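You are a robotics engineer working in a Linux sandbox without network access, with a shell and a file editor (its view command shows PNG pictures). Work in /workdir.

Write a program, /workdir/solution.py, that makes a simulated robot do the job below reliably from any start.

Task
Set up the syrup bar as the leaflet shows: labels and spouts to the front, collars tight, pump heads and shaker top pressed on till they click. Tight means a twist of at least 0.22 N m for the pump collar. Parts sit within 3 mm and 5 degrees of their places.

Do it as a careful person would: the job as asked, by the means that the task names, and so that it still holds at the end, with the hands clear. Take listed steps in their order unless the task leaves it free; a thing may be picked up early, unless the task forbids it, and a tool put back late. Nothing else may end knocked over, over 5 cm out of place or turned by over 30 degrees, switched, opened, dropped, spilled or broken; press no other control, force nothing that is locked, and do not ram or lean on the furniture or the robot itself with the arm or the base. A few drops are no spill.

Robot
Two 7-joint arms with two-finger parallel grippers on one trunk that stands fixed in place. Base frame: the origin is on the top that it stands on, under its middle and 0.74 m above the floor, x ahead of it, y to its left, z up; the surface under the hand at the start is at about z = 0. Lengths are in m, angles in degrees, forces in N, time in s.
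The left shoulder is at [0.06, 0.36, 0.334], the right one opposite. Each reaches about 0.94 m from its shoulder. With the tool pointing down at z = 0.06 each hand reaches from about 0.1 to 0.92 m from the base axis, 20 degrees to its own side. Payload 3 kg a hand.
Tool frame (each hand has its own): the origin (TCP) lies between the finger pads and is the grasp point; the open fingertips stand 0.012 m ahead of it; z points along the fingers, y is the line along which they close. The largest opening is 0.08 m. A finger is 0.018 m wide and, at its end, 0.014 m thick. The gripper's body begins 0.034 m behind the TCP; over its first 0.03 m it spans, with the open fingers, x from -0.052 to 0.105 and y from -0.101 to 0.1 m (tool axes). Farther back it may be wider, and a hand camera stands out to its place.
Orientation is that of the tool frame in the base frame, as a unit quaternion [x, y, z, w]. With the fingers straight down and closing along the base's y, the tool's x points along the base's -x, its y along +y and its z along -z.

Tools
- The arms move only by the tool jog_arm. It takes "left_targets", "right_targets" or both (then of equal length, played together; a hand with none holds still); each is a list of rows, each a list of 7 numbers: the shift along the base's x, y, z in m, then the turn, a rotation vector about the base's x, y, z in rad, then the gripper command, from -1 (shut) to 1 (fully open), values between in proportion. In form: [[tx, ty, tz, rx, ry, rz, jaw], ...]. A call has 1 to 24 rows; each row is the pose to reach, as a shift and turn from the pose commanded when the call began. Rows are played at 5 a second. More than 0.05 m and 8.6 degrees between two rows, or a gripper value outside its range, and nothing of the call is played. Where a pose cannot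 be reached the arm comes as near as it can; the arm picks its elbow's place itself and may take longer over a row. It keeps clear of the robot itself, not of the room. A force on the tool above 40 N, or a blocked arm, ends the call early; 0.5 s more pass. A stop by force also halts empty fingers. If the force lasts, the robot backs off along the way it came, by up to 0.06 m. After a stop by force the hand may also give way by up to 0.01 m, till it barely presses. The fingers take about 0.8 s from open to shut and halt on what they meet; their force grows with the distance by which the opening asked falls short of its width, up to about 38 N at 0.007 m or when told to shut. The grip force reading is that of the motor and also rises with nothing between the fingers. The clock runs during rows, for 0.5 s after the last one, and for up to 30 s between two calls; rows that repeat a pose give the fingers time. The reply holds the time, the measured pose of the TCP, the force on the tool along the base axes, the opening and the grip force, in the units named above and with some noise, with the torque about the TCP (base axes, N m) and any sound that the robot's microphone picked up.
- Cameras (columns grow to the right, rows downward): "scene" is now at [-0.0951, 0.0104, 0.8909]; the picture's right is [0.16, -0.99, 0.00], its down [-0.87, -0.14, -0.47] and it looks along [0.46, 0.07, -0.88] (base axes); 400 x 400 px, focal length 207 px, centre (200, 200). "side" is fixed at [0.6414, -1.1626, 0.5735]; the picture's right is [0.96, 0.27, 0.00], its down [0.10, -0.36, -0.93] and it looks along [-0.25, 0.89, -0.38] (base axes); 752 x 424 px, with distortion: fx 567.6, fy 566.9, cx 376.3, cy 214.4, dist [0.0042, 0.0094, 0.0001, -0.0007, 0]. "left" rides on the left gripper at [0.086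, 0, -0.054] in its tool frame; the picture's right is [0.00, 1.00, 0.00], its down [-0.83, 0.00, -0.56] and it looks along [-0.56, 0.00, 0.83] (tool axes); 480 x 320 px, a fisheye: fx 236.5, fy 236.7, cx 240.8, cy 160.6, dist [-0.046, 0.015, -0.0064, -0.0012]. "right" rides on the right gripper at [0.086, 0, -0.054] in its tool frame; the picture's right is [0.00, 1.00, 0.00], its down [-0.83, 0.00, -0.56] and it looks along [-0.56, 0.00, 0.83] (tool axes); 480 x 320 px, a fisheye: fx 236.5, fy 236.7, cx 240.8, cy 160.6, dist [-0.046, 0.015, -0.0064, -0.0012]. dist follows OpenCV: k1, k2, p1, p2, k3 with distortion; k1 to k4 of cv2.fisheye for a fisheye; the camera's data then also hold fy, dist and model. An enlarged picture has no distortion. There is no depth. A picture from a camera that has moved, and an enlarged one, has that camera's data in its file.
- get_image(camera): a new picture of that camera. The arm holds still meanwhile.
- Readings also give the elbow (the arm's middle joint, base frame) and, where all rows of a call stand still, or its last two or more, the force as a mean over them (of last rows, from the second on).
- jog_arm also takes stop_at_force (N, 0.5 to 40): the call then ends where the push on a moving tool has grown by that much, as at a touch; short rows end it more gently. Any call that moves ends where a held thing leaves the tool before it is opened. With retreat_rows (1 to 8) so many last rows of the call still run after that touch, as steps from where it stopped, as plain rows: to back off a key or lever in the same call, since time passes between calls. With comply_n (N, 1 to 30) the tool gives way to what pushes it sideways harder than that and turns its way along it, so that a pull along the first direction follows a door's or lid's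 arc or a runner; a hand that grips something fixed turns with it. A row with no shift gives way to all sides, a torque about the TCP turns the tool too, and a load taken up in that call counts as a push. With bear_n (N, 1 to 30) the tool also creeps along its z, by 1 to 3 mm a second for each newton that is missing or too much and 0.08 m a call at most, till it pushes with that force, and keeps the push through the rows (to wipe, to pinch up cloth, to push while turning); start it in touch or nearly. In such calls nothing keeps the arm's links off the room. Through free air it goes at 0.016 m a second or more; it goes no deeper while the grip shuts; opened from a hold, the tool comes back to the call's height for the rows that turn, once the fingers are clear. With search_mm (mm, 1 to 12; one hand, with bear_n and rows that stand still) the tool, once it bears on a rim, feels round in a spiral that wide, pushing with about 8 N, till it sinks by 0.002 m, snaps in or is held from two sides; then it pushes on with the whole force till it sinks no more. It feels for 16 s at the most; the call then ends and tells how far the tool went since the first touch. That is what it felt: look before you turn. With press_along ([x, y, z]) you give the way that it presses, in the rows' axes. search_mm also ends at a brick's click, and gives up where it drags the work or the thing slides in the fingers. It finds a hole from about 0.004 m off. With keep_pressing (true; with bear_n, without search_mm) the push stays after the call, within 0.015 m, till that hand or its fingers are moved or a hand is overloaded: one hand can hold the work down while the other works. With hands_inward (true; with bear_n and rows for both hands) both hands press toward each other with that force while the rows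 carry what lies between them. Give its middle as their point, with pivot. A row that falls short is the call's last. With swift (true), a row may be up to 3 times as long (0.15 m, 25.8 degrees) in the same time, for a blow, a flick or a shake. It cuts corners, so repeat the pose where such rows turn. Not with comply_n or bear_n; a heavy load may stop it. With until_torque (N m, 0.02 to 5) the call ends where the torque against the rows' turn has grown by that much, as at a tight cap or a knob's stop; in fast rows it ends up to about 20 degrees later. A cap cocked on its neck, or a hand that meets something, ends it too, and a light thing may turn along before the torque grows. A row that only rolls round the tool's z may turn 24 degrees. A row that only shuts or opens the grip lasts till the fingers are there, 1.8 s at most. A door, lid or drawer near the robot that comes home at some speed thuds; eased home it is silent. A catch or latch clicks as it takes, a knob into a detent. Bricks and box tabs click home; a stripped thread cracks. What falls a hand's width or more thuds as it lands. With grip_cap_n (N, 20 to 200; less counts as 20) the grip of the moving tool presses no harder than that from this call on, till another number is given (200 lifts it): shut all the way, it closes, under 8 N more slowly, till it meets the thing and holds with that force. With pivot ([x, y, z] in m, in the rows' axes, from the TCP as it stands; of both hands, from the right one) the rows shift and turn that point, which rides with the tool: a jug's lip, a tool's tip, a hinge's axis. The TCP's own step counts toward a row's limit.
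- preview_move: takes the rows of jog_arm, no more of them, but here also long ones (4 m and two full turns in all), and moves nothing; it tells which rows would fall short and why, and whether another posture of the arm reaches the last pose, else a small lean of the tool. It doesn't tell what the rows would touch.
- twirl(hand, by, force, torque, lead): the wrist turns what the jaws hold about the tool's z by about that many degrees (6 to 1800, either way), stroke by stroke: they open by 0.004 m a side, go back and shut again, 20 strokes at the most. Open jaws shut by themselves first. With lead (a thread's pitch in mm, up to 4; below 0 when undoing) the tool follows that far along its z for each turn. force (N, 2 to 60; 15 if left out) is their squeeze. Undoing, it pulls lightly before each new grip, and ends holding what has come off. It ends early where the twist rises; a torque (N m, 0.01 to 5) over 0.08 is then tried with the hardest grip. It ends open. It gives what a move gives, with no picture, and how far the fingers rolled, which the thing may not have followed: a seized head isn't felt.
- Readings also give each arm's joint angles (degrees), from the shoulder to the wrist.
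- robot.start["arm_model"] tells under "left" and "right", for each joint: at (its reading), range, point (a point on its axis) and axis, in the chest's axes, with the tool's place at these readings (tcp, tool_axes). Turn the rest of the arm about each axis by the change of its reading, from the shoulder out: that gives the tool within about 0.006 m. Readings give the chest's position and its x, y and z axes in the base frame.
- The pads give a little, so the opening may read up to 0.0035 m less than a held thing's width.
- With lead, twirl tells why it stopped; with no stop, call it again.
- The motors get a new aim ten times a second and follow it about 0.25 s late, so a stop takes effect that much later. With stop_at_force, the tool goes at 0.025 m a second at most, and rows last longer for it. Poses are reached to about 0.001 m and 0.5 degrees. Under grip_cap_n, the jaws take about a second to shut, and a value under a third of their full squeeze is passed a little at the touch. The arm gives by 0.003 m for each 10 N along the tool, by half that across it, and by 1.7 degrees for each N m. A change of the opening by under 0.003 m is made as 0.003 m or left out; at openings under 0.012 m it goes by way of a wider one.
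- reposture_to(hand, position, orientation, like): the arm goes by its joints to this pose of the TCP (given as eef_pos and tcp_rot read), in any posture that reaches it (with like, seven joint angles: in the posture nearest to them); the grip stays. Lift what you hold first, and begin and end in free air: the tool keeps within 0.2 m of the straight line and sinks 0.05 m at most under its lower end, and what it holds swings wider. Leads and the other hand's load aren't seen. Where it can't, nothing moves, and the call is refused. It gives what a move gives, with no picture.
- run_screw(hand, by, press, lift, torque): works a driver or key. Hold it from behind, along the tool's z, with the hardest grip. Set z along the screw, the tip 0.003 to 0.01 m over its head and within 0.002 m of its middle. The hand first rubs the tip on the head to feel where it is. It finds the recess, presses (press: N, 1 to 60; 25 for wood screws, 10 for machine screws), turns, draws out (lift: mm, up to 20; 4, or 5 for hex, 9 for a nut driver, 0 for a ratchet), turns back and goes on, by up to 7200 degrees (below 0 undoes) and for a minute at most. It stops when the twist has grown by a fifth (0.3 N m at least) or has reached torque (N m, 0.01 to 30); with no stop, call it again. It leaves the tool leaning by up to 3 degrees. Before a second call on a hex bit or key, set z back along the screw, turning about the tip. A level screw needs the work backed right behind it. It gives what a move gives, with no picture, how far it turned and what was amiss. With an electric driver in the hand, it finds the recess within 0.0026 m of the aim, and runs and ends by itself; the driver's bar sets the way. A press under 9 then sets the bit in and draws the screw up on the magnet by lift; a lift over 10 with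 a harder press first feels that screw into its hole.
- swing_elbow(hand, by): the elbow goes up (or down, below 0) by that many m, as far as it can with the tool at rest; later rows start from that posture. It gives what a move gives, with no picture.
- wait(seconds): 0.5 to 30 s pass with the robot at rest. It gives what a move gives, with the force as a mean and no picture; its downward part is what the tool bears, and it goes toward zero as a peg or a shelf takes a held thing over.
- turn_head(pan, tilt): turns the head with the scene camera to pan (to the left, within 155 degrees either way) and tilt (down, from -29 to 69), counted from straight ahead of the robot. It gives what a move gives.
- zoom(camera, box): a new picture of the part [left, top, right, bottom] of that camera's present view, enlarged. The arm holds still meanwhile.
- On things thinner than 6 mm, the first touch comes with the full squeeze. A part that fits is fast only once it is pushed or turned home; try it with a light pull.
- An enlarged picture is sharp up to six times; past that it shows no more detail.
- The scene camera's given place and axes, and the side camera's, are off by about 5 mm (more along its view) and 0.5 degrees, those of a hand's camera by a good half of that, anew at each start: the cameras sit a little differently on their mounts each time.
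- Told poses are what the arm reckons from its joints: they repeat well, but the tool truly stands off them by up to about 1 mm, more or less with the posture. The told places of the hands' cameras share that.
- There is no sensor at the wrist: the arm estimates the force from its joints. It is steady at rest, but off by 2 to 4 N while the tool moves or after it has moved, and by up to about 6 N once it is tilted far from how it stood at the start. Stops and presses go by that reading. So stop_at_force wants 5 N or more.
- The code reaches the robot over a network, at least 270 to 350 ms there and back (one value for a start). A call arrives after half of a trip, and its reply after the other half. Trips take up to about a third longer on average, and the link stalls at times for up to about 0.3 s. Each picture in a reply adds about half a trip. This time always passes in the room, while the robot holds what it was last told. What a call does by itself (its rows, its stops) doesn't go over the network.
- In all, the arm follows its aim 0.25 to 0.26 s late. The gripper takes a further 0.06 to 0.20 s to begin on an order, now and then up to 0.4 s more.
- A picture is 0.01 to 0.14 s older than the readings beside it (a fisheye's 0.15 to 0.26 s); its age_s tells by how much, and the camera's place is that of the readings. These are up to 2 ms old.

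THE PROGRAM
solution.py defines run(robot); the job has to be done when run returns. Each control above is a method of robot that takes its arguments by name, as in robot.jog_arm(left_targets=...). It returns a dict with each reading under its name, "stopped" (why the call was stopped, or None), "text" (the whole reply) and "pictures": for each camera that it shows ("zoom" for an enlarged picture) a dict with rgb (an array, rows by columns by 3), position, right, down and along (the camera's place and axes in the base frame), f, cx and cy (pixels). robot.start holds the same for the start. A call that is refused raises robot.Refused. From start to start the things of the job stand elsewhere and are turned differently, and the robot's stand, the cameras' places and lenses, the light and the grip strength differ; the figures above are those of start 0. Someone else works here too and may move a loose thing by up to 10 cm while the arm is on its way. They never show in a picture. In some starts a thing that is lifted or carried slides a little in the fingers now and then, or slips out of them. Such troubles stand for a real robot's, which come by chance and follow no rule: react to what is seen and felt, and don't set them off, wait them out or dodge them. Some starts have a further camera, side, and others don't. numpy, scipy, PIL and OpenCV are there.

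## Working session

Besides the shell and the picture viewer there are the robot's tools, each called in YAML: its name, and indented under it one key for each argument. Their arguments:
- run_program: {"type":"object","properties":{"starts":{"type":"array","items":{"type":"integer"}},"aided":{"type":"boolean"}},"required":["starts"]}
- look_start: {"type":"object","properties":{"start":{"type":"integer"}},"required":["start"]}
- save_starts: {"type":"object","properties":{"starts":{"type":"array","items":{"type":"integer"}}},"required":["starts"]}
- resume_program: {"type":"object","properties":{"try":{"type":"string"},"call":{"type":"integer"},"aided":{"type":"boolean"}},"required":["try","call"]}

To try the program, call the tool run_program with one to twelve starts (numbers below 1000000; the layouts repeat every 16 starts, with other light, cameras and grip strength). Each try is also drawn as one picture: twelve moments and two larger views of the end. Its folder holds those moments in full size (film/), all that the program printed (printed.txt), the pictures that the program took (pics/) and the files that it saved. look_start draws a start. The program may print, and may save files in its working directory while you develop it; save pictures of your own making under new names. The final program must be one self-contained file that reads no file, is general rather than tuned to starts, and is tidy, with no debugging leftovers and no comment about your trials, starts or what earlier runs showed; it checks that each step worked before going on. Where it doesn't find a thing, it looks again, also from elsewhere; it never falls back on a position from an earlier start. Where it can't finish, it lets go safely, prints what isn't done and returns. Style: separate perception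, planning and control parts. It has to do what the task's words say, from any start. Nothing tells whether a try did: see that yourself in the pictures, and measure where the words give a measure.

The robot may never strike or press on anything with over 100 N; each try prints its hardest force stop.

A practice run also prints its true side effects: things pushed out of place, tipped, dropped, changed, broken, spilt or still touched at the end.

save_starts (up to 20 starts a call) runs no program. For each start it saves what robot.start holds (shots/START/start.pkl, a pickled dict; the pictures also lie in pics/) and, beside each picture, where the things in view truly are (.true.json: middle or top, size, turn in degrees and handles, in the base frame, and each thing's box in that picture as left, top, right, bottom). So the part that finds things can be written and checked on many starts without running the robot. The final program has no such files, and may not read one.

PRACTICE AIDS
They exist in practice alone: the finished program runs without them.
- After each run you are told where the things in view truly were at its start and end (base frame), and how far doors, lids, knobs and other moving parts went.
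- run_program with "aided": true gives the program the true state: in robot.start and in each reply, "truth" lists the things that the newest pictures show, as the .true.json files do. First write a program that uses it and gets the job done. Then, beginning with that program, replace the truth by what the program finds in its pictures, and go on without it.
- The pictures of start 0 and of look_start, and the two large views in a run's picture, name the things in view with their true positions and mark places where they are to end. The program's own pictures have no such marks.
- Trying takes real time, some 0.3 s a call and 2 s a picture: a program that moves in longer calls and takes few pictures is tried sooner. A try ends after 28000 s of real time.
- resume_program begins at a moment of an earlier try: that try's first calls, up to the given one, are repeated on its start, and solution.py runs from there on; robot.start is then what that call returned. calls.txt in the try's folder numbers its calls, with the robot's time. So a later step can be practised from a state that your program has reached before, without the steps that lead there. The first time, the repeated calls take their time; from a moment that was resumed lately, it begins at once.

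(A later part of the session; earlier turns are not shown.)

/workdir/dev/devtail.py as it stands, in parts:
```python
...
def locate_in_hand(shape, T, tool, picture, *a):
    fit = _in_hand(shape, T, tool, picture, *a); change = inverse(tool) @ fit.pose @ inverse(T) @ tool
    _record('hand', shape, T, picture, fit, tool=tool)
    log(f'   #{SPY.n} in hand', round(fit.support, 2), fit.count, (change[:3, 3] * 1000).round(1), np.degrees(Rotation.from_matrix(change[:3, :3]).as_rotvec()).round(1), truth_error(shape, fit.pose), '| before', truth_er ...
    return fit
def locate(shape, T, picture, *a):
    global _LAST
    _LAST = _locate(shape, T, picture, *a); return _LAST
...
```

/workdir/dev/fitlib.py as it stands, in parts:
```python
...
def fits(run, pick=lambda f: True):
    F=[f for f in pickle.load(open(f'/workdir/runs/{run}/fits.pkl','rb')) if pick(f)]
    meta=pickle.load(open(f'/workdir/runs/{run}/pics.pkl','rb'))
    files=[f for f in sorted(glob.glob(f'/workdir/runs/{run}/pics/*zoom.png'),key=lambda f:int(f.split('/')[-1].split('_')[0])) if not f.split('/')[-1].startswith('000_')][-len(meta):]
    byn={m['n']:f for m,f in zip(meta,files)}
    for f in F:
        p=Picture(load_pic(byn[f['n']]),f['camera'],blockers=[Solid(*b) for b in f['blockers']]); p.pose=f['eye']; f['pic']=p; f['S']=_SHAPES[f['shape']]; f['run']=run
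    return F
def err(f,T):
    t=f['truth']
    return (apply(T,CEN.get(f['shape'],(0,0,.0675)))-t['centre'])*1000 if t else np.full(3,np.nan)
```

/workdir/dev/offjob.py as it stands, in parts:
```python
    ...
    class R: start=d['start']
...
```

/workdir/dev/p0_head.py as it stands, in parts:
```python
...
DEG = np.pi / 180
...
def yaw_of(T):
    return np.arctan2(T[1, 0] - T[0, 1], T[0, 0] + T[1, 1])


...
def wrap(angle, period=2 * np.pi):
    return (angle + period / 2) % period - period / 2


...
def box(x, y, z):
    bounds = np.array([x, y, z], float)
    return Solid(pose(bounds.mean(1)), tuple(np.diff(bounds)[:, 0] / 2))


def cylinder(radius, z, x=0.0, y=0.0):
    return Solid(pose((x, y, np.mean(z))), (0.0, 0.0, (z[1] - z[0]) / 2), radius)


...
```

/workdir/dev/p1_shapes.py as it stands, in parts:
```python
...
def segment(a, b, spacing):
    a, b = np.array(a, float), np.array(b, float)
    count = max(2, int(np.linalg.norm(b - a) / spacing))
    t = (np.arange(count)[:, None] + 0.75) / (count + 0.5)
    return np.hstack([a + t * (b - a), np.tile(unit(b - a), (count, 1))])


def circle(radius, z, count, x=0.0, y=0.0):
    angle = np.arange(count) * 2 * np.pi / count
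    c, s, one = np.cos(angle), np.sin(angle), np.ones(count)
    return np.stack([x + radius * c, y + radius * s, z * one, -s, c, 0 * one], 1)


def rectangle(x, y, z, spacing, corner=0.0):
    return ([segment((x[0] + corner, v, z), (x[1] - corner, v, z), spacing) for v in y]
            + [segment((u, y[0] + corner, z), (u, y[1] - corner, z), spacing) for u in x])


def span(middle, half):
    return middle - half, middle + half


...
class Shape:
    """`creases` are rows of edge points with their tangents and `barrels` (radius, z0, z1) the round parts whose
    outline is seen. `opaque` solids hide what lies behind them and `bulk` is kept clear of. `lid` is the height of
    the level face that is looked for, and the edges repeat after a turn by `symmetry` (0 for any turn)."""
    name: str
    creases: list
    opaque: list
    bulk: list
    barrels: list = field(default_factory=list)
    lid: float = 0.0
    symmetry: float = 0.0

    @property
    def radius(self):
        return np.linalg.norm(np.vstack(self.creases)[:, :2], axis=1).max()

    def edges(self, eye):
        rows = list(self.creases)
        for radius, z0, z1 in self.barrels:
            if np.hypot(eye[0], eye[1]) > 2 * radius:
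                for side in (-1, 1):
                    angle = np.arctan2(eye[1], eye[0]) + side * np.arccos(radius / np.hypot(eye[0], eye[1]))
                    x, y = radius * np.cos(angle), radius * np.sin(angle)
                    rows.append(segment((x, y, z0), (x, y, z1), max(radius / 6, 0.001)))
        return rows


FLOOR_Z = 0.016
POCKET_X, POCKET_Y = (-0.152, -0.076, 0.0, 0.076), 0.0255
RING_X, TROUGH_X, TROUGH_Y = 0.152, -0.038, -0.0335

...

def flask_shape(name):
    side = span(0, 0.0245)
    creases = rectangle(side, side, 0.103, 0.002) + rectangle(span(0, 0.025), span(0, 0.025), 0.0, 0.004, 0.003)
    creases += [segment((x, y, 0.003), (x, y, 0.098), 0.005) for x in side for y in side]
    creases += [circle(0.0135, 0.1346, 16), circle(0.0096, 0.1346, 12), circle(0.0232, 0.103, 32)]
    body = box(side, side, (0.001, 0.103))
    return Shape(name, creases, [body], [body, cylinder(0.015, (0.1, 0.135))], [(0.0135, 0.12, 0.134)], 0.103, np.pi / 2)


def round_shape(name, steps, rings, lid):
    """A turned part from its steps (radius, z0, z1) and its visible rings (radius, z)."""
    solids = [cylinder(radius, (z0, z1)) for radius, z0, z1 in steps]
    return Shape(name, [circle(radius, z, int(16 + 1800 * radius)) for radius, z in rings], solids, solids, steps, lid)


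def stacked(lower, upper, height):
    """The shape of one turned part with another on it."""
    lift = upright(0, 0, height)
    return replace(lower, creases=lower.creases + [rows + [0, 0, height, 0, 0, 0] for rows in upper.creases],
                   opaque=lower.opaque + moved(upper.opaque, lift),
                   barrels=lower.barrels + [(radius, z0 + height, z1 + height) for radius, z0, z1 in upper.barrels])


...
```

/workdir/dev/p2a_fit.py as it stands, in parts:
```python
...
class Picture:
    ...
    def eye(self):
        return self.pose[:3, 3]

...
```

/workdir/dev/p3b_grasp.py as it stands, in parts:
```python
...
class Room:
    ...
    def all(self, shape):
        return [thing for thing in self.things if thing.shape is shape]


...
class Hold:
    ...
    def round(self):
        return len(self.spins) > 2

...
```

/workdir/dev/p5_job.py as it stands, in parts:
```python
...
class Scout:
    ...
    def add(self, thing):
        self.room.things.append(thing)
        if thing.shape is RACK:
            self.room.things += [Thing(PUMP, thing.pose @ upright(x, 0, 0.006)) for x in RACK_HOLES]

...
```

```bash
cd /workdir; cat dev/devtail.py dev/x1.py dev/offjob.py dev/fitlib.py dev/lg dev/show.py; cat dev/t15.py
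```

```text
# ---- development logger ----
import time as _time, pickle as _pickle, traceback as _tb
_LOG = open('log.txt', 'w'); _T0 = _time.time(); _PICS = []; _FITS = []
np.set_printoptions(precision=2, suppress=True, linewidth=250)
def log(*a): print(*a, file=_LOG, flush=True)
class _Spy:
    def __init__(s, robot): s.robot = robot; s.start = robot.start; s.Refused = robot.Refused; s.n = 0; s.last = robot.start; s.truth = []
    def __getattr__(s, name):
        def call(**k):
            s.n += 1
            kk = {a: (round(b, 3) if isinstance(b, float) else b) for a, b in k.items() if a not in ('left_targets', 'right_targets', 'position', 'orientation', 'like', 'hand')}
            try: r = getattr(s.robot, name)(**k)
            except s.robot.Refused as e:
                log(f'#{s.n}', name, kk, 'REFUSED', e, k.get('hand'), np.round(k.get('position', 0), 3).tolist(), np.round(k.get('like', 0), 1).tolist()); s.n -= 1; raise
            if 'truth' in r: s.truth = r['truth']
            if name in ('zoom', 'get_image'):
                pic = list(r['pictures'].values())[0]
                _PICS.append(dict(n=s.n, camera=k['camera'], kind=name, position=pic['position'], cx=pic['cx'], truth=r.get('truth'),
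                                  **{a: s.last[a] for a in ('left_eef_pos', 'left_tcp_rot', 'right_eef_pos', 'right_tcp_rot', 'left_width', 'right_width')}))
                log(f'#{s.n}', name, kk); return r
            if 'left_eef_pos' in r: s.last = r
            h = s.h = 'left' if 'left_targets' in k or k.get('hand') == 'left' else 'right' if name != 'wait' else getattr(s, '__dict__').get('h', 'left')
            extra = [l for l in r['text'].split('\n') if not l.startswith(('left_', 'right_', 'chest', 'head pan', 'time_s', 'left joints', 'right joints', 'stops so far'))]
            rows = k.get(h + '_targets')
            log(f'#{s.n}', name, kk or '', h[0], (f'd={(np.array(rows[-1][:3]) * 1000).round(1)}{f" r{np.degrees(np.linalg.norm(rows[-1][3:6])):.1f}" if np.linalg.norm(rows[-1][3:6]) > .01 else ""} j={rows[-1][6]:.2f} n={len(rows)}' if rows else ''), 't', r.get('time_s'), 'p', r.get(h + '_eef_pos'), 'F', r.get(h + '_ft_force'), 'T', r.get(h + '_ft_torque'),
                'w', r.get(h + '_width'), r.get(h + '_grip_force'), f"q {r.get(h + '_joint angles')} dq {np.abs(np.array(r.get(h + '_joint angles')) - k['like']).max():.0f}" if name == 'reposture_to' else '', ' | '.join(extra))
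            return r
        return call
def truth_of(shape, T, within=.03):
    n = 'syrup stand' if shape is STAND else shape.name.replace(' flask', ' syrup flask')
    c = {STAND: (0, 0, .022), TROUGH: (0, 0, .01), PUMP: (0, 0, .078), COLLAR: (0, 0, .0085), HEAD: (0, -.0205, .0105), SHAKER: (0, 0, .034), TOP: (0, 0, .008)}.get(shape, (0, 0, .0675))
    P = apply(T, c); L = [t for t in SPY.truth if t['name'] == n]
    t = min(L, key=lambda t: np.linalg.norm(P - t['centre'])) if L else None
    return (t, P) if t and np.linalg.norm(P - t['centre']) < within else (None, P)
def truth_error(shape, T):
    t, P = truth_of(shape, T)
    return f"ERR {((P - t['centre']) * 1000).round(1)} yaw {np.degrees(wrap(yaw_of(T) - t['yaw'] * DEG, shape.symmetry or 1e-6)):.1f} tilt {np.degrees(lean_of(T)):.1f}/{t['tilt']}" if t else ''
def _record(kind, shape, T, picture, fit, **more):
    _FITS.append(dict(kind=kind, n=SPY.n, shape=shape.name, T=T, camera=picture.camera, eye=picture.pose, blockers=[(b.frame, b.half, b.radius) for b in picture.blockers],
                      fit=fit.pose, support=fit.support, truth=truth_of(shape, T)[0], **more))
_in_hand, _locate, _calibrate, _measure, _fill = locate_in_hand, locate, calibrate, Scout.measure, Job.fill
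def locate_in_hand(shape, T, tool, picture, *a):
    fit = _in_hand(shape, T, tool, picture, *a); change = inverse(tool) @ fit.pose @ inverse(T) @ tool
    _record('hand', shape, T, picture, fit, tool=tool)
    log(f'   #{SPY.n} in hand', round(fit.support, 2), fit.count, (change[:3, 3] * 1000).round(1), np.degrees(Rotation.from_matrix(change[:3, :3]).as_rotvec()).round(1), truth_error(shape, fit.pose), '| before', truth_error(shape, T))
    return fit
def locate(shape, T, picture, *a):
    global _LAST
    _LAST = _locate(shape, T, picture, *a); return _LAST
def calibrate(shape, pictures, *a, **k):
    fit, mount = _calibrate(shape, pictures, *a, **k)
    log('   calibrated', pictures[0].camera, round(fit.support, 2), truth_error(shape, fit.pose)); return fit, mount
def _logged_measure(self, thing, picture, *a, **k):
    T = thing.pose; r = _measure(self, thing, picture, *a, **k); fit = _LAST
    _record('rest', thing.shape, T, picture, fit, args=a)
    log(f'   #{SPY.n} measure', thing.shape.name, round(fit.support, 2), fit.count, 'moved', ((fit.pose[:3, 3] - T[:3, 3]) * 1000).round(1), round(np.degrees(wrap(yaw_of(fit.pose) - yaw_of(T))), 1), truth_error(thing.shape, fit.pose))
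    return r
def _logged_fill(self, site, *a):
    log('==', site.name); return _fill(self, site, *a)
Scout.measure, Job.fill = _logged_measure, _logged_fill
def show_room(room):
    log('area', room.area.tolist())
    for t in room.things: log('  ', t.shape.name, t.pose[:3, 3] * 1000, round(np.degrees(yaw_of(t.pose))), {k: round(float(v), 2) for k, v in t.signs.items()} or '', truth_error(t.shape, t.pose))
_run = run if 'run' in globals() else None
def run(robot):
    global SPY, _START
    SPY = _Spy(robot); _START = dict(robot.start)
    try: (globals().get('experiment') or _run)(SPY)
    except Exception:
        log(_tb.format_exc()); print(_tb.format_exc()[-200:])
    finally:
        log('REAL', round(_time.time() - _T0), 'cpu', round(_time.process_time())); _pickle.dump(_PICS, open('pics.pkl', 'wb')); _pickle.dump(_FITS, open('fits.pkl', 'wb'))
_SHAPES = {s.name: s for s in [STAND, TROUGH, HEAD, TOP, RACK, LEAFLET, PUMP, COLLAR, SHAKER] + FLASKS}
def checkpoint(job, tag=''):
    th = job.room.things; ix = lambda t: None if t is None else th.index(t)
    d = dict(things=[{**vars(t), 'shape': t.shape.name} for t in th], area=job.room.area, sites=[ix(s.thing) for s in job.sites], mounts=job.scout.cameras.mounts,
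             jaws=job.body.jaws, aims=job.body.aims, loads={h: l and (ix(l[0]), l[1]) for h, l in job.mover.loads.items()}, unseen=job.scout.unseen, start=_START, last={k: v for k, v in job.body.readings.items() if k != 'pictures'})
    _pickle.dump(d, open(f'cp_{SPY.n}.pkl', 'wb')); log('CHECKPOINT', SPY.n, tag, 'cpu', round(_time.process_time()), 'real', round(_time.time() - _T0))
def restore(robot, path):
    global _START
    d = _pickle.load(open(path, 'rb')); robot.start = _START = d['start']; robot.n = int(path.split('_')[-1][:-4]); robot.last = d['last']
    job = Job(robot); job.body.readings = d['last']; job.body.jaws = d['jaws']; job.body.aims = d['aims']; job.room.area = d['area']; job.scout.cameras.mounts = d['mounts']; job.scout.unseen = d['unseen']
    for t in d['things']:
        job.room.things.append(Thing(_SHAPES[t['shape']], t['pose'])); vars(job.room.things[-1]).update({k: v for k, v in t.items() if k != 'shape'})
    th = job.room.things; job.sites = leaflet_steps(job.room.all(STAND)[0])
    for s, i in zip(job.sites, d['sites']): s.thing = None if i is None else th[i]
    job.mover.loads = {h: l and (th[l[0]], l[1]) for h, l in d['loads'].items()}
    return job

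def experiment(robot):
    job = restore(robot, '/workdir/runs/018_start0/cp_350.pkl'); b = job.body; hand = 'left'
    def look(site):
        job.scout.cameras.closeup(hand, site.pose[None, :3, 3], 0.04)
        log('   truth', [(t['name'][:11], t['centre'], t['yaw'], t['tilt']) for t in SPY.truth if np.linalg.norm(t['centre'][:2] - site.pose[:2, 3]) < .03 and 'stand' not in t['name']])
    for site in job.sites[13], job.sites[17], job.sites[18]:
        if site.shape is SHAKER: job.fill(site); continue
        thing, hand = job.fetch(site); seated = job.bring(hand, site); checkpoint(job); look(site); log('seated z', seated[2, 3])
        b.move(hand, raised(seated, -.003), 0.002, stop_at_force=7)
        for f in (12, 20, 28):
            b.jog(hand, np.zeros((5, 6)), bear_n=f, press_along=[0, 0, -1])
        look(site)
        b.call('wait', seconds=1); b.jog(hand, np.zeros((3, 6)))
        b.grip(hand, HOLDS[thing.shape].opening); job.mover.loads[hand] = None
        for dz in (.002, .01, .01): b.jog(hand, [[0, 0, dz, 0, 0, 0]] * 2)
        b.move(hand, raised(b.tool(hand), .05))
        site.thing, thing.pose, thing.placed = thing, site.pose, True
        job.scout.inspect(hand, thing, 0.004); checkpoint(job)
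# offline job from a checkpoint
import pickle,time,sys
def log(*a): print(*a)
exec(''.join(open('/workdir/dev/'+p+'.py').read() for p in ['p0_head','p1_shapes','p2a_fit','p2b_find','p3_plan','p3b_grasp','p4_move','p5_job']))
np.set_printoptions(precision=3,suppress=True,linewidth=200)
_SHAPES = {s.name: s for s in [STAND, TROUGH, HEAD, TOP, RACK, LEAFLET, PUMP, COLLAR, SHAKER] + FLASKS}
def restore(path):
    d = pickle.load(open(path, 'rb'))
    class R: start=d['start']
    job = Job(R); job.body.readings = dict(d['last']); job.body.jaws = d['jaws']; job.body.aims = d['aims']; job.room.area = d['area']; job.scout.cameras.mounts = d['mounts']; job.scout.unseen = d['unseen']
    for t in d['things']:
        job.room.things.append(Thing(_SHAPES[t['shape']], t['pose'])); vars(job.room.things[-1]).update({k: v for k, v in t.items() if k != 'shape'})
    th = job.room.things; job.sites = leaflet_steps(job.room.all(STAND)[0])
    for s, i in zip(job.sites, d['sites']): s.thing = None if i is None else th[i]
    job.mover.loads = {h: l and (th[l[0]], l[1]) for h, l in d['loads'].items()}
    return job
def setq(job,hand,q):
    b=job.body; a=b.arms[hand]; T=a.tool(q)
    b.readings={**b.readings,hand+'_joint angles':a.to_readings(q),hand+'_eef_pos':T[:3,3],hand+'_tcp_rot':Rotation.from_matrix(T[:3,:3]).as_quat()}
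    b.aims[hand]=T
exec(open('/workdir/dev/offjob.py').read())
sys.path.insert(0,'/workdir/dev'); from lib import *
_src=open('/workdir/dev/off.py').read(); exec(_src[_src.index('def overlay'):])
CEN = {'stand': (0, 0, .022), 'drip trough': (0, 0, .01), 'pump': (0, 0, .078), 'pump collar': (0, 0, .0085), 'pump head': (0, -.0205, .0105), 'sprinkle shaker': (0, 0, .034), 'shaker top': (0, 0, .008)}
def fits(run, pick=lambda f: True):
    F=[f for f in pickle.load(open(f'/workdir/runs/{run}/fits.pkl','rb')) if pick(f)]
    meta=pickle.load(open(f'/workdir/runs/{run}/pics.pkl','rb'))
    files=[f for f in sorted(glob.glob(f'/workdir/runs/{run}/pics/*zoom.png'),key=lambda f:int(f.split('/')[-1].split('_')[0])) if not f.split('/')[-1].startswith('000_')][-len(meta):]
    byn={m['n']:f for m,f in zip(meta,files)}
    for f in F:
        p=Picture(load_pic(byn[f['n']]),f['camera'],blockers=[Solid(*b) for b in f['blockers']]); p.pose=f['eye']; f['pic']=p; f['S']=_SHAPES[f['shape']]; f['run']=run
    return F
def err(f,T):
    t=f['truth']
    return (apply(T,CEN.get(f['shape'],(0,0,.0675)))-t['centre'])*1000 if t else np.full(3,np.nan)
#!/bin/bash
# compact log view: lg RUN [from] [to]   (call numbers); env W width, T=1 keeps torques, R=1 keeps repostures
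awk -v a=${2:-0} -v b=${3:-99999} '{ if (match($0,/^ *#[0-9]+/)) { s=substr($0,RSTART,RLENGTH); gsub(/[ #]/,"",s); n=s+0 } if (n>=a && n<=b) print }' /workdir/runs/$1/log.txt | grep -v "zoom {" | ( [ -n "$R" ] && cat || grep -vE "reposture_to.*dq [0-9]+ $" ) | sed -E "s/reposture_to  /rep /; s/jog_arm /jog /; $( [ -z "$Q" ] && echo 's/ q \[[^]]*\]//;' ) $( [ -z "$T" ] && echo 's/ T \[[^]]*\]//;' ) s/'//g; s/, / /g; s/\[ +/[/g; s/ +/ /g; s/stop_at_force: /F/; s/the force on the tool changed by as much as was asked; the commanded pose now lies on the rows line as far along as the tool got/FORCE/; s/ \((left|right) hand\)//; s/ press_along: \[0 0 -1\]//; s/ t [0-9.]+ p/ p/" | cut -c1-${W:-230}
import sys; sys.path.insert(0,'/workdir/dev')
from lib import *
# show.py RUN n n n ... : pictures taken at these call numbers
P={p['n']:p for p in run_pics(sys.argv[1])}
save('a.png',grid([label(bright(P[int(n)]['rgb']),n) for n in sys.argv[2:]],3 if len(sys.argv)!=6 else 2))
exec(open('/workdir/dev/fitlib.py').read())
F=fits('015_start0',lambda f:'flask' in f['shape'] and f['n'] in (164,167,170,177,180,186,200,223,247,267))
side=span(0,.0245)
top=replace(FLASKS[0],creases=rectangle(side, side, 0.103, 0.002)+[circle(0.0135, 0.1346, 16), circle(0.0096, 0.1346, 12), circle(0.0232, 0.103, 32)])
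def agree(f,rows,vis=True):
    T,pic=f['P'],f['pic']; P=apply(T,rows[:,:3]); uv=pic.project(P); al=unit(pic.project(P+1e-5*rows[:,3:]@T[:3,:3].T)-uv); nx,ny=al[:,1],-al[:,0]
    return ((sample(pic.tones(1.0).edges,uv)*np.c_[nx*nx-ny*ny,2*nx*ny]).sum(1)*pic.shows(uv)).mean()
for f in F:
    f['P']=locate(top,f['fit'],f['pic'],.003,.02).pose if f['kind']=='rest' else f['fit']; print(f['n'],err(f,f['P']),(f['P']-f['fit'])[:3,3]*1000)
def scan(name,A,B,make):
    M=np.array([[np.mean([agree(f,make(f,a,b)) for f in F]) for a in A] for b in B]); pk=(M==ndimage.maximum_filter(M,5))
    print(name,[(round(A[j]*1000,1).item(),round(B[i]*1000,1).item(),round(M[i,j],2).item()) for i,j in sorted(zip(*np.nonzero(pk)),key=lambda ij:-M[ij])[:8]])
def sil(f,h,c):
    e=apply(inverse(f['P']),f['pic'].eye)[:2]; C=np.array([(x,y) for x in (-1,1) for y in (-1,1)])*(h-c); pts=[]
    for m in C:
        d=e-m
        for s in (-1,1):
            a=np.arctan2(d[1],d[0])+s*np.arccos(c/np.hypot(*d)); pts.append(m+c*np.array([np.cos(a),np.sin(a)]))
    pts=np.array(pts); ang=wrap(np.arctan2(*(pts-e).T[::-1])-np.arctan2(*(-e)[::-1]))
    return np.vstack([segment((*pts[k],.035),(*pts[k],.095),.003) for k in (ang.argmin(),ang.argmax())])
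scan('sil',np.arange(.023,.026,.0002),np.arange(0.0001,.008,.0005),sil)
def near(f,h,z,c=.005):
    e=apply(inverse(f['P']),f['pic'].eye)[:2]
    return np.vstack([r for r in rectangle(span(0,h),span(0,h),z,.002,c) if (m:=r[:,:2].mean(0))@(e-m)>0 or z>.1025])
scan('square',np.arange(.021,.026,.00025),np.arange(.094,.107,.0005),near)
scan('foot',np.arange(.022,.0265,.00025),np.arange(-.002,.008,.0005),near)
scan('ring',np.arange(.008,.025,.0003),np.arange(.1,.137,.0007),lambda f,r,z:circle(r,z,60))
```

View /workdir/start0/pics/000_side.png

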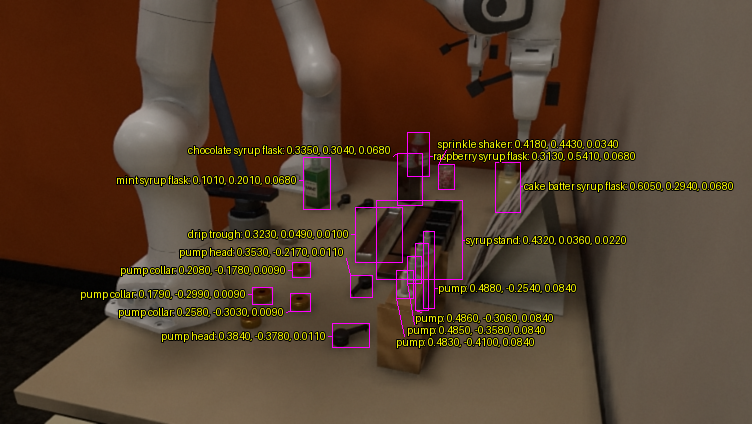

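```bash
cd /workdir; ls runs | tr '\n' ' '; echo; W=200 dev/lg 019_start0 | head -90; cat dev/lib.py | head -40
```

```text
002_start0 003_start1 003_start12 003_start19 003_start2 003_start3 003_start5 003_start6 003_start7 004_start0 005_start0 006_start0 007_start32 007_start33 007_start34 007_start35 007_start36 007_start37 007_start38 007_start39 008_start0 009_start0 010_start0 011_start0 012_start0 013_start0 014_start0 015_start0 016_start0 017_start0 018_start0 019_start0 
#355 jog r d=[0. 0. 0.] j=0.15 n=1 p [0.2409 0.2259 0.0836] F [-0.3 0.9 -0.9] w 0.0456 0.1 
 #356 measure pump head 0.81 176 moved [-0.3 -0.5 -0.1] 0.9 
#357 jog r d=[-0.3 -0.5 -20. ] r0.9 j=0.15 n=2 p [0.2413 0.2254 0.0636] F [-0.6 -0.4 -1.4] w 0.0456 0.0 
#358 jog {F10} r d=[0. 0. -50.] j=0.15 n=3 p [0.2406 0.225 0.0139] F [-3.8 -0.1 -0.8] w 0.0456 0.0 
 #359 measure pump head 0.7 177 moved [0.4 0. 0.1] -0.1 
#360 jog r d=[0.4 0.2 0.1] j=0.15 n=1 p [0.2414 0.2256 0.0136] F [-3.2 -0.8 -0.5] w 0.0456 0.1 
#361 jog r d=[0. 0. 0.] j=-1.00 n=1 p [0.2412 0.2258 0.0139] F [-3.1 -0.7 -0.3] w 0.0272 37.8 
#362 jog r d=[0. 0. 40.] j=-1.00 n=3 p [0.2413 0.2256 0.0539] F [-1.0 -0.1 -2.2] w 0.0272 38.1 
#365 jog r d=[0.1 18. 0. ] j=-1.00 n=1 p [0.4578 0.2051 0.2376] F [-2.1 0.9 -0.9] w 0.0272 38.2 
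 #366 in hand 0.68 162 [0.9 0.5 -0.5] [-0.2 -0.2 -0.1] | before 
 #366 measure pump 0.64 172 moved [-0.2 -0. 0.1] 0.0 ERR [-0.4 0.3 0.1] yaw 0.0 tilt 0.0/0
#367 jog r d=[0.6 -18.5 -0.5] j=-1.00 n=1 p [0.4589 0.1869 0.2383] F [-3.6 2.1 0.5] w 0.0272 38.1 
#368 jog {F8} r d=[0. 0. -31.] j=-1.00 n=2 p [0.4589 0.1867 0.2074] F [0.4 1.7 0.7] w 0.0272 37.7 
CHECKPOINT 368 cpu 3 real 154
 truth [(cake batter [0.458 0.188 0.084] -89.0 0) (pump [0.458 0.187 0.113] -58.0 0) (pump collar [0.458 0.188 0.147] -72.0 0)]
seated z 0.19311130307219523
#370 jog {F7} r d=[0. 0. -17.] j=-1.00 n=9 p [0.4593 0.1872 0.2003] F [-0.5 1.1 0.2] w 0.0272 37.6 stopped in row 7: FORCE
#371 jog {bear_n: 12} r d=[0. 0. 0.] j=-1.00 n=5 p [0.4595 0.1873 0.1993] F [-1.5 -1.0 11.3] w 0.0272 38.1 
#372 jog {bear_n: 20} r d=[0. 0. 0.] j=-1.00 n=5 p [0.4596 0.1882 0.1942] F [-4.0 -2.7 19.4] w 0.0272 37.7 heard: snap
#373 jog {bear_n: 28} r d=[0. 0. 0.] j=-1.00 n=5 p [0.4599 0.1886 0.1941] F [-6.2 -4.9 27.7] w 0.0272 38.2 
 truth [(cake batter [0.458 0.188 0.084] -88.0 0) (pump [0.459 0.188 0.113] -58.0 0) (pump collar [0.458 0.189 0.148] -72.0 0)]
#375 wait {seconds: 1} r p [0.46 0.1885 0.1941] F [-6.0 -4.9 27.6] w 0.0272 37.9 
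#376 jog r d=[0. 0. 0.] j=-1.00 n=3 p [0.46 0.1885 0.1941] F [-5.8 -4.7 27.5] w 0.0272 38.2 
#377 jog r d=[0. 0. 0.] j=0.15 n=1 p [0.4598 0.1882 0.1941] F [-2.0 1.4 0.6] w 0.0464 0.0 
#378 jog r d=[0. 0. 2.] j=0.15 n=2 p [0.4586 0.1864 0.1793] F [-0.8 0.7 0.0] w 0.0464 0.0 
#379 jog r d=[0. 0. 10.] j=0.15 n=2 p [0.4586 0.1872 0.1897] F [-1.7 0.9 -0.3] w 0.0464 0.2 
#380 jog r d=[0. 0. 10.] j=0.15 n=2 p [0.4585 0.1866 0.1992] F [-1.0 -0.2 -1.8] w 0.0464 0.1 
#381 jog r d=[-0.1 0.2 49.9] j=0.15 n=3 p [0.4584 0.1866 0.2498] F [-2.1 -0.2 -1.8] w 0.0464 0.0 
 #382 measure pump head 0.8 177 moved [0.4 0.9 0. ] -0.1 
CHECKPOINT 382 cpu 3 real 175
== sprinkle shaker
#387 jog l d=[0. 0. 0.] j=0.55 n=1 p [0.4527 0.4439 0.1075] F [-0.1 2.0 1.2] w 0.0616 0.1 
 #388 measure sprinkle shaker 0.62 150 moved [0.3 -1.5 -0. ] 0.0 ERR [0.2 -0.5 -0. ] yaw 0.0 tilt 0.0/0
#389 jog l d=[-9.7 -1.5 -17.3] j=0.55 n=1 p [0.4433 0.4425 0.0905] F [-0.5 1.0 0.7] w 0.0616 0.1 
#390 jog {F10} l d=[-25. 0. -43.3] j=0.55 n=3 p [0.4182 0.4422 0.0471] F [-0.8 1.7 1.6] w 0.0616 0.0 
 #391 measure sprinkle shaker 0.61 186 moved [0.3 0.3 0.2] -0.0 ERR [0.5 -0.2 0.2] yaw 0.0 tilt 0.0/0
#392 jog l d=[0.2 0.4 -0.1] j=0.55 n=1 p [0.4181 0.4432 0.0472] F [-0.7 1.4 1.3] w 0.0616 0.1 
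#393 jog l d=[0. 0. 0.] j=-1.00 n=1 p [0.4181 0.443 0.0471] F [-0.7 1.1 0.4] w 0.0436 38.0 
#394 jog l d=[0. 0. 40.] j=-1.00 n=3 p [0.4179 0.4428 0.087] F [-0.7 0.8 -1.1] w 0.0436 37.8 
 #397 in hand 0.68 181 [0.4 0. -0.3] [-0. 0.3 -0.3] ERR [0.1 -0.4 0.7] yaw -0.0 tilt 0.2/0 | before ERR [0.2 -0.7 0.3] yaw -0.0 tilt 0.1/0
 #397 measure stand 0.78 254 moved [0.8 -0.9 -0. ] 0.0 ERR [-0.2 -0.7 0. ] yaw -0.2 tilt 0.0/0
#398 jog l d=[0.8 -1. -0.4] j=-1.00 n=1 p [0.4567 -0.1162 0.1126] F [0.4 3.3 -1.2] w 0.0436 38.2 
#399 jog {F8} l d=[0. 0. -27.] j=-1.00 n=2 p [0.4567 -0.1168 0.0857] F [-0.1 2.7 -0.2] w 0.0436 38.2 
#400 jog {F7} l d=[0. 0. -25.9] j=-1.00 n=13 p [0.4572 -0.1168 0.0634] F [0.1 3.1 1.5] w 0.0436 37.9 stopped in row 13: FORCE
#401 jog l d=[0. 0. 0.] j=0.55 n=1 p [0.4571 -0.1169 0.0633] F [-0.1 3.0 1.3] w 0.0616 0.0 
#402 jog l d=[17.1 -30.5 60.5] j=0.55 n=4 p [0.474 -0.1466 0.1235] F [0.2 2.5 -0.3] w 0.0616 0.1 
 #403 measure sprinkle shaker 0.45 150 moved [1.2 2. -0.1] -0.0 ERR [0.9 1.1 -0.1] yaw -0.0 tilt 0.0/0
#406 jog l d=[0. 0. 0.] j=0.60 n=1 p [0.1428 -0.0837 0.0661] F [1.4 3.6 1.4] w 0.0644 0.0 
 #407 measure shaker top 0.88 279 moved [1.8 -1.3 0.1] 0.1 
#408 jog l d=[-5. 11. -14.1] j=0.60 n=1 p [0.1381 -0.0719 0.052] F [1.2 3.7 1.5] w 0.0644 0.1 
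#409 jog {F10} l d=[-17.2 30.9 -35.4] j=0.60 n=3 p [0.1205 -0.0413 0.0167] F [1.0 3.1 0.7] w 0.0644 0.0 
 #410 measure shaker top 0.84 265 moved [0.3 -0.5 0.4] 0.0 
#411 jog l d=[0.4 -0.2 0.1] j=0.60 n=1 p [0.1206 -0.0415 0.0169] F [0.9 3.2 0.7] w 0.0644 0.0 
#412 jog l d=[0. 0. 0.] j=-1.00 n=1 p [0.1206 -0.0415 0.0167] F [1.0 3.0 0.8] w 0.0448 37.9 
#413 jog l d=[0. 0. 40.] j=-1.00 n=3 p [0.1209 -0.0409 0.0571] F [0.4 4.0 0.3] w 0.0448 38.1 
 #416 in hand 0.85 261 [0.7 -0.1 -0.2] [0. 0. 0.1] | before 
 #416 measure sprinkle shaker 0.0 0 moved [-2.1 -5. 0. ] 0.0 ERR [-1.3 -3.9 0. ] yaw -0.0 tilt 0.0/0
Traceback (most recent call last):
 File "solution.py" line 1758 in run
 try: (globals().get(experiment) or _run)(SPY)
 ~~~~~~~~~~~~~~~~~~~~~~~~~~~~~~~~~~~~~^^^^^
 File "solution.py" line 1787 in experiment
 thing hand = job.fetch(site); seated = job.bring(hand site); checkpoint(job); look(site); log(seated z seated[2 3])
 ~~~~~~~~~^^^^^^^^^^^^
 File "solution.py" line 1644 in bring
 seated = self.aim(hand site)
 File "solution.py" line 1631 in aim
 raise Trouble(f"the {base.shape.name} is not where it was")
<run_path>.Trouble: the sprinkle shaker is not where it was

REAL 219 cpu 17
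import numpy as np, cv2, json, pickle, glob
def load_pic(path):
    j=json.load(open(path[:-4]+'.json'))
    for k in ('position','right','down','along','dist'):
        if k in j: j[k]=np.array(j[k],float)
    j['rgb']=cv2.imread(path)[...,::-1].copy()
    return j
def proj(p,X):
    X=np.asarray(X,float); d=X-p['position']
    x=d@p['right']; y=d@p['down']; z=d@p['along']
    f=p['f']; fy=p.get('fy',f)
    if p.get('model')=='fisheye':
        r=np.hypot(x,y)+1e-12; th=np.arctan2(r,z); k=p['dist']; t2=th*th
        td=th*(1+t2*(k[0]+t2*(k[1]+t2*(k[2]+t2*k[3]))))
        return np.stack([p['cx']+f*td*x/r,p['cy']+fy*td*y/r],-1)
    return np.stack([p['cx']+f*x/z,p['cy']+fy*y/z],-1)
def ortho(p,z=0,xr=(-0.2,0.9),yr=(-0.8,0.95),res=0.003):
    xs=np.arange(xr[1],xr[0],-res); ys=np.arange(yr[1],yr[0],-res)
    X,Y=np.meshgrid(xs,ys,indexing='ij')
    uv=proj(p,np.stack([X,Y,np.full_like(X,z)],-1)).astype(np.float32)
    return cv2.remap(p['rgb'],uv[...,0]-.5,uv[...,1]-.5,cv2.INTER_LINEAR)
def truth(s):
    return json.load(open(f'/workdir/shots/{s%16}/pics/000_scene.true.json'))['things']
def save(name,rgb): cv2.imwrite('/workdir/v/'+name,np.ascontiguousarray(rgb[...,::-1]))
def grid(ims,n):
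    h=max(i.shape[0] for i in ims); w=max(i.shape[1] for i in ims)
    ims=[cv2.copyMakeBorder(i,0,h-i.shape[0],0,w-i.shape[1],cv2.BORDER_CONSTANT) for i in ims]
    while len(ims)%n: ims.append(np.zeros_like(ims[0]))
    return np.vstack([np.hstack(ims[i:i+n]) for i in range(0,len(ims),n)])
def run_pics(run):
    meta=pickle.load(open(f'/workdir/runs/{run}/pics.pkl','rb'))
    files=[f for f in sorted(glob.glob(f'/workdir/runs/{run}/pics/*.png'),key=lambda f:int(f.split('/')[-1].split('_')[0])) if not f.split('/')[-1].startswith('000_')]
    out=[]; files=[f for f in files if 'zoom' in f][-len(meta):]
    for m,f in zip(meta,files):
        p=load_pic(f); assert np.allclose(p['position'],m['position'],atol=1e-3),f; p.update({k:v for k,v in m.items() if k not in p}); p['file']=f; out.append(p)
    return out
def bright(im,g=0.7): return (255*(np.clip(im/np.percentile(im,99.5),0,1))**g).astype(np.uint8)
def label(im,t): im=np.ascontiguousarray(im); cv2.putText(im,str(t),(4,16),0,0.55,(0,255,255),1); return im
def stitched(run):
    P=run_pics(run); t=P[2:10]; d=dict(t[0]); d['rgb']=np.vstack([np.hstack([p['rgb'] for p in t[4*j:4*j+4]]) for j in (0,1)]); return d,P
```

```bash
cd /workdir; cp -r dev dev_bak2; python3 - <<'E'
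import re
p='dev/p1_shapes.py'; s=open(p).read()
old=s[s.index('def flask_shape'):s.index('def round_shape')]
new='''def flask_shape(name):
    top, foot, core = span(0, 0.0245), span(0, 0.025), span(0, 0.0232)
    creases = rectangle(top, top, 0.103, 0.002, 0.004) + rectangle(foot, foot, 0.001, 0.004, 0.005)
    creases += [circle(0.014, 0.1343, 20), circle(0.0107, 0.134, 14), circle(0.023, 0.1028, 28)]
    barrels = [(0.014, 0.117, 0.134, 0, 0)] + [(0.005, 0.004, 0.098, x, y) for x in span(0, 0.02) for y in span(0, 0.02)]
    opaque = [box(core, core, (0.001, 0.103)), cylinder(0.0135, (0.1, 0.133))]
    return Shape(name, creases, opaque, [box(top, top, (0, 0.103)), cylinder(0.015, (0.1, 0.135))], barrels, 0.103, np.pi / 2)


'''
s=s.replace(old,new)
old=s[s.index('    def edges(self, eye):'):s.index('FLOOR_Z = 0.016')]
new='''    def edges(self, eye):
        rows = list(self.creases)
        for radius, z0, z1, *middle in self.barrels:
            dx, dy = eye[:2] - middle
            for side in (-1, 1) if np.hypot(dx, dy) > 2 * radius else ():
                angle = np.arctan2(dy, dx) + side * np.arccos(radius / np.hypot(dx, dy))
                outward = np.array([np.cos(angle), np.sin(angle)])
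                if (outward * middle >= 0).all():
                    x, y = middle + radius * outward
                    rows.append(segment((x, y, z0), (x, y, z1), max((radius + np.hypot(*middle) / 2) / 6, 0.001)))
        return rows


'''
s=s.replace(old,new)
s=s.replace('''and `barrels` (radius, z0, z1) the round parts whose
    outline is seen.''','''and `barrels` (radius, z0, z1, x, y) the round parts
    whose outline is seen.''')
s=s.replace('''    return Shape(name, [circle(radius, z, int(16 + 1800 * radius)) for radius, z in rings], solids, solids, steps, lid)''',
'''    creases = [circle(radius, z, int(16 + 1800 * radius)) for radius, z in rings]
    return Shape(name, creases, solids, solids, [(*step, 0, 0) for step in steps], lid)''')
s=s.replace("[(radius, z0 + height, z1 + height) for radius, z0, z1 in upper.barrels]","[np.add(barrel, (0, height, height, 0, 0)) for barrel in upper.barrels]")
open(p,'w').write(s)
E
cat > dev/t16.py <<'E'
exec(open('/workdir/dev/fitlib.py').read())
for run in sys.argv[1:]:
  for f in fits(run,lambda f:'flask' in f['shape']):
    if f['kind']=='rest': fit=locate(f['S'],f['T'],f['pic'],*f['args'])
    else: fit=locate_in_hand(f['S'],f['T'],f['tool'],f['pic'])
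    t=f['truth']
    print(f['n'],f['kind'],f['shape'][:5],'old',round(f['support'],2),err(f,f['fit']).round(1),'new',round(fit.support,2),fit.count,err(f,fit.pose).round(1), t and round(np.degrees(wrap(yaw_of(fit.pose)-t['yaw']*DEG,np.pi/2)),1))
E
export OMP_NUM_THREADS=1 OPENBLAS_NUM_THREADS=1; python3 dev/t16.py 015_start0; python3 - <<'E'
import pickle,numpy as np
from scipy.spatial.transform import Rotation as R
for m in pickle.load(open('/workdir/runs/018_start0/pics.pkl','rb')):
    print(m['n'],m['camera'],np.round(R.from_quat(m[m['camera']+'_tcp_rot']).as_euler('zyx',degrees=True)))
E
W=260 dev/lg 018_start0 | grep -A1 -B3 twirl
```

```text
164 rest mint  old 0.49 [-1.3  1.5 -0.6] new 0.64 211 [-1.2  1.2 -0.5] -0.1
167 rest mint  old 0.63 [-1.   1.1 -0.5] new 0.72 211 [-0.9  0.8 -0.4] 0.2
170 rest mint  old 0.46 [-2.6  2.1 -0.4] new 0.6 208 [-1.2  1.5 -0.1] -0.7
177 hand mint  old 0.66 [-0.7  1.2  0.7] new 0.75 199 [-1.   0.7  1.1] -0.2
180 hand mint  old 0.62 [-0.6  1.5 -0.1] new 0.69 199 [-0.8  1.2  0. ] 0.4
186 rest mint  old 0.52 [-0.6  1.4 -0.5] new 0.67 189 [-0.8  1.5 -0.4] 0.5
197 rest cake  old 0.58 [-0.6  1.2 -0.5] new 0.63 193 [-0.5  1.1 -0.5] 0.4
200 rest cake  old 0.55 [-0.3  1.1 -0.4] new 0.69 191 [-0.4  1.  -0.4] 0.6
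220 rest choco old 0.7 [-0.5  0.6 -0.5] new 0.76 192 [-0.6  0.5 -0.5] 0.6
223 rest choco old 0.6 [-0.5  0.5 -0.5] new 0.7 190 [-0.6  0.3 -0.4] 0.2
244 rest raspb old 0.71 [-1.1  1.6 -0.6] new 0.78 193 [-1.2  1.5 -0.5] 1.0
247 rest raspb old 0.62 [-1.2  1.1 -0.5] new 0.74 189 [-1.3  0.9 -0.4] 0.5
264 rest mint  old 0.66 [-0.4  1.  -0.5] new 0.71 186 [-0.5  1.  -0.5] -0.2
267 rest mint  old 0.5 [-0.6  1.1 -0.5] new 0.65 189 [-0.7  1.1 -0.5] 0.4
297 left [-149.    0. -180.]
299 left [-119.    1. -180.]
305 left [-116.    1. -180.]
307 left [-119.    1. -180.]
310 left [-119.    1. -180.]
314 left [ -60.   -0. -180.]
317 left [ -60.   -0. -180.]
322 left [-119.   -0. -180.]
328 left [-120.    0.  179.]
330 left [-152.    0.  180.]
336 left [-149.    1.  180.]
339 left [-148.    1.  179.]
342 left [-148.    1.  179.]
345 left [-146.    1.  180.]
347 left [-150.    1.  180.]
350 left [-150.    1.  180.]
356 right [113.   0. 180.]
359 right [112.   0. 180.]
365 right [ 180.   -0. -180.]
371 right [-180.   -0. -180.]
373 right [-180.   -0. -180.]
375 right [-180.    0. -180.]
377 right [-180.    0. -180.]
379 right [-180.    0. -179.]
381 right [-180.    0. -179.]
#295 jog l d=[0. 0. 0.] j=0.15 n=1 p [0.4578 0.1872 0.1753] F [-1.2 -0.1 2.2] w 0.046 0.1 
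#296 jog {F8} l d=[0.1 0. -8.4] j=0.15 n=1 p [0.458 0.1871 0.1664] F [-0.7 0.9 1.0] w 0.046 0.1 
 truth [(cake batter [0.457 0.188 0.084] -91.0 0) (pump [0.458 0.188 0.113] -60.0 0) (pump collar [0.457 0.188 0.154] -63.0 0)]
#298 twirl {by: 900 force: 22 torque: 0.3 lead: 3.3} l p [0.4577 0.1875 0.1595] F [0.5 0.3 1.2] w 0.0556 0.1 fingers rolled: 738.0 | strokes: 7 | stopped: the twist at the wrist rose to the torque asked for
 truth [(cake batter [0.458 0.188 0.084] -90.0 0) (pump [0.458 0.187 0.113] -60.0 0) (pump collar [0.458 0.188 0.147] -73.0 0)]
--
#326 jog l d=[0. 0. 0.] j=0.15 n=1 p [0.4568 0.1124 0.1719] F [-0.1 -0.5 0.9] w 0.0456 0.0 
#327 jog {F8} l d=[0. 0. -5.] j=0.15 n=1 p [0.4567 0.1122 0.1667] F [0.6 -0.7 0.5] w 0.0456 0.2 
 truth [(chocolate s [0.457 0.112 0.084] -89.0 0) (pump [0.457 0.112 0.113] -24.0 0) (pump collar [0.457 0.112 0.154] -16.0 0)]
#329 twirl {by: 900 force: 22 torque: 0.3 lead: 3.3} l p [0.4573 0.1127 0.162] F [-0.3 0.2 0.2] w 0.0552 0.0 fingers rolled: 736.0 | strokes: 7 | stopped: the twist at the wrist rose to the torque asked for
 truth [(chocolate s [0.458 0.112 0.084] -90.0 0) (pump [0.459 0.112 0.113] -25.0 0) (pump collar [0.458 0.112 0.147] -26.0 0)]
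```

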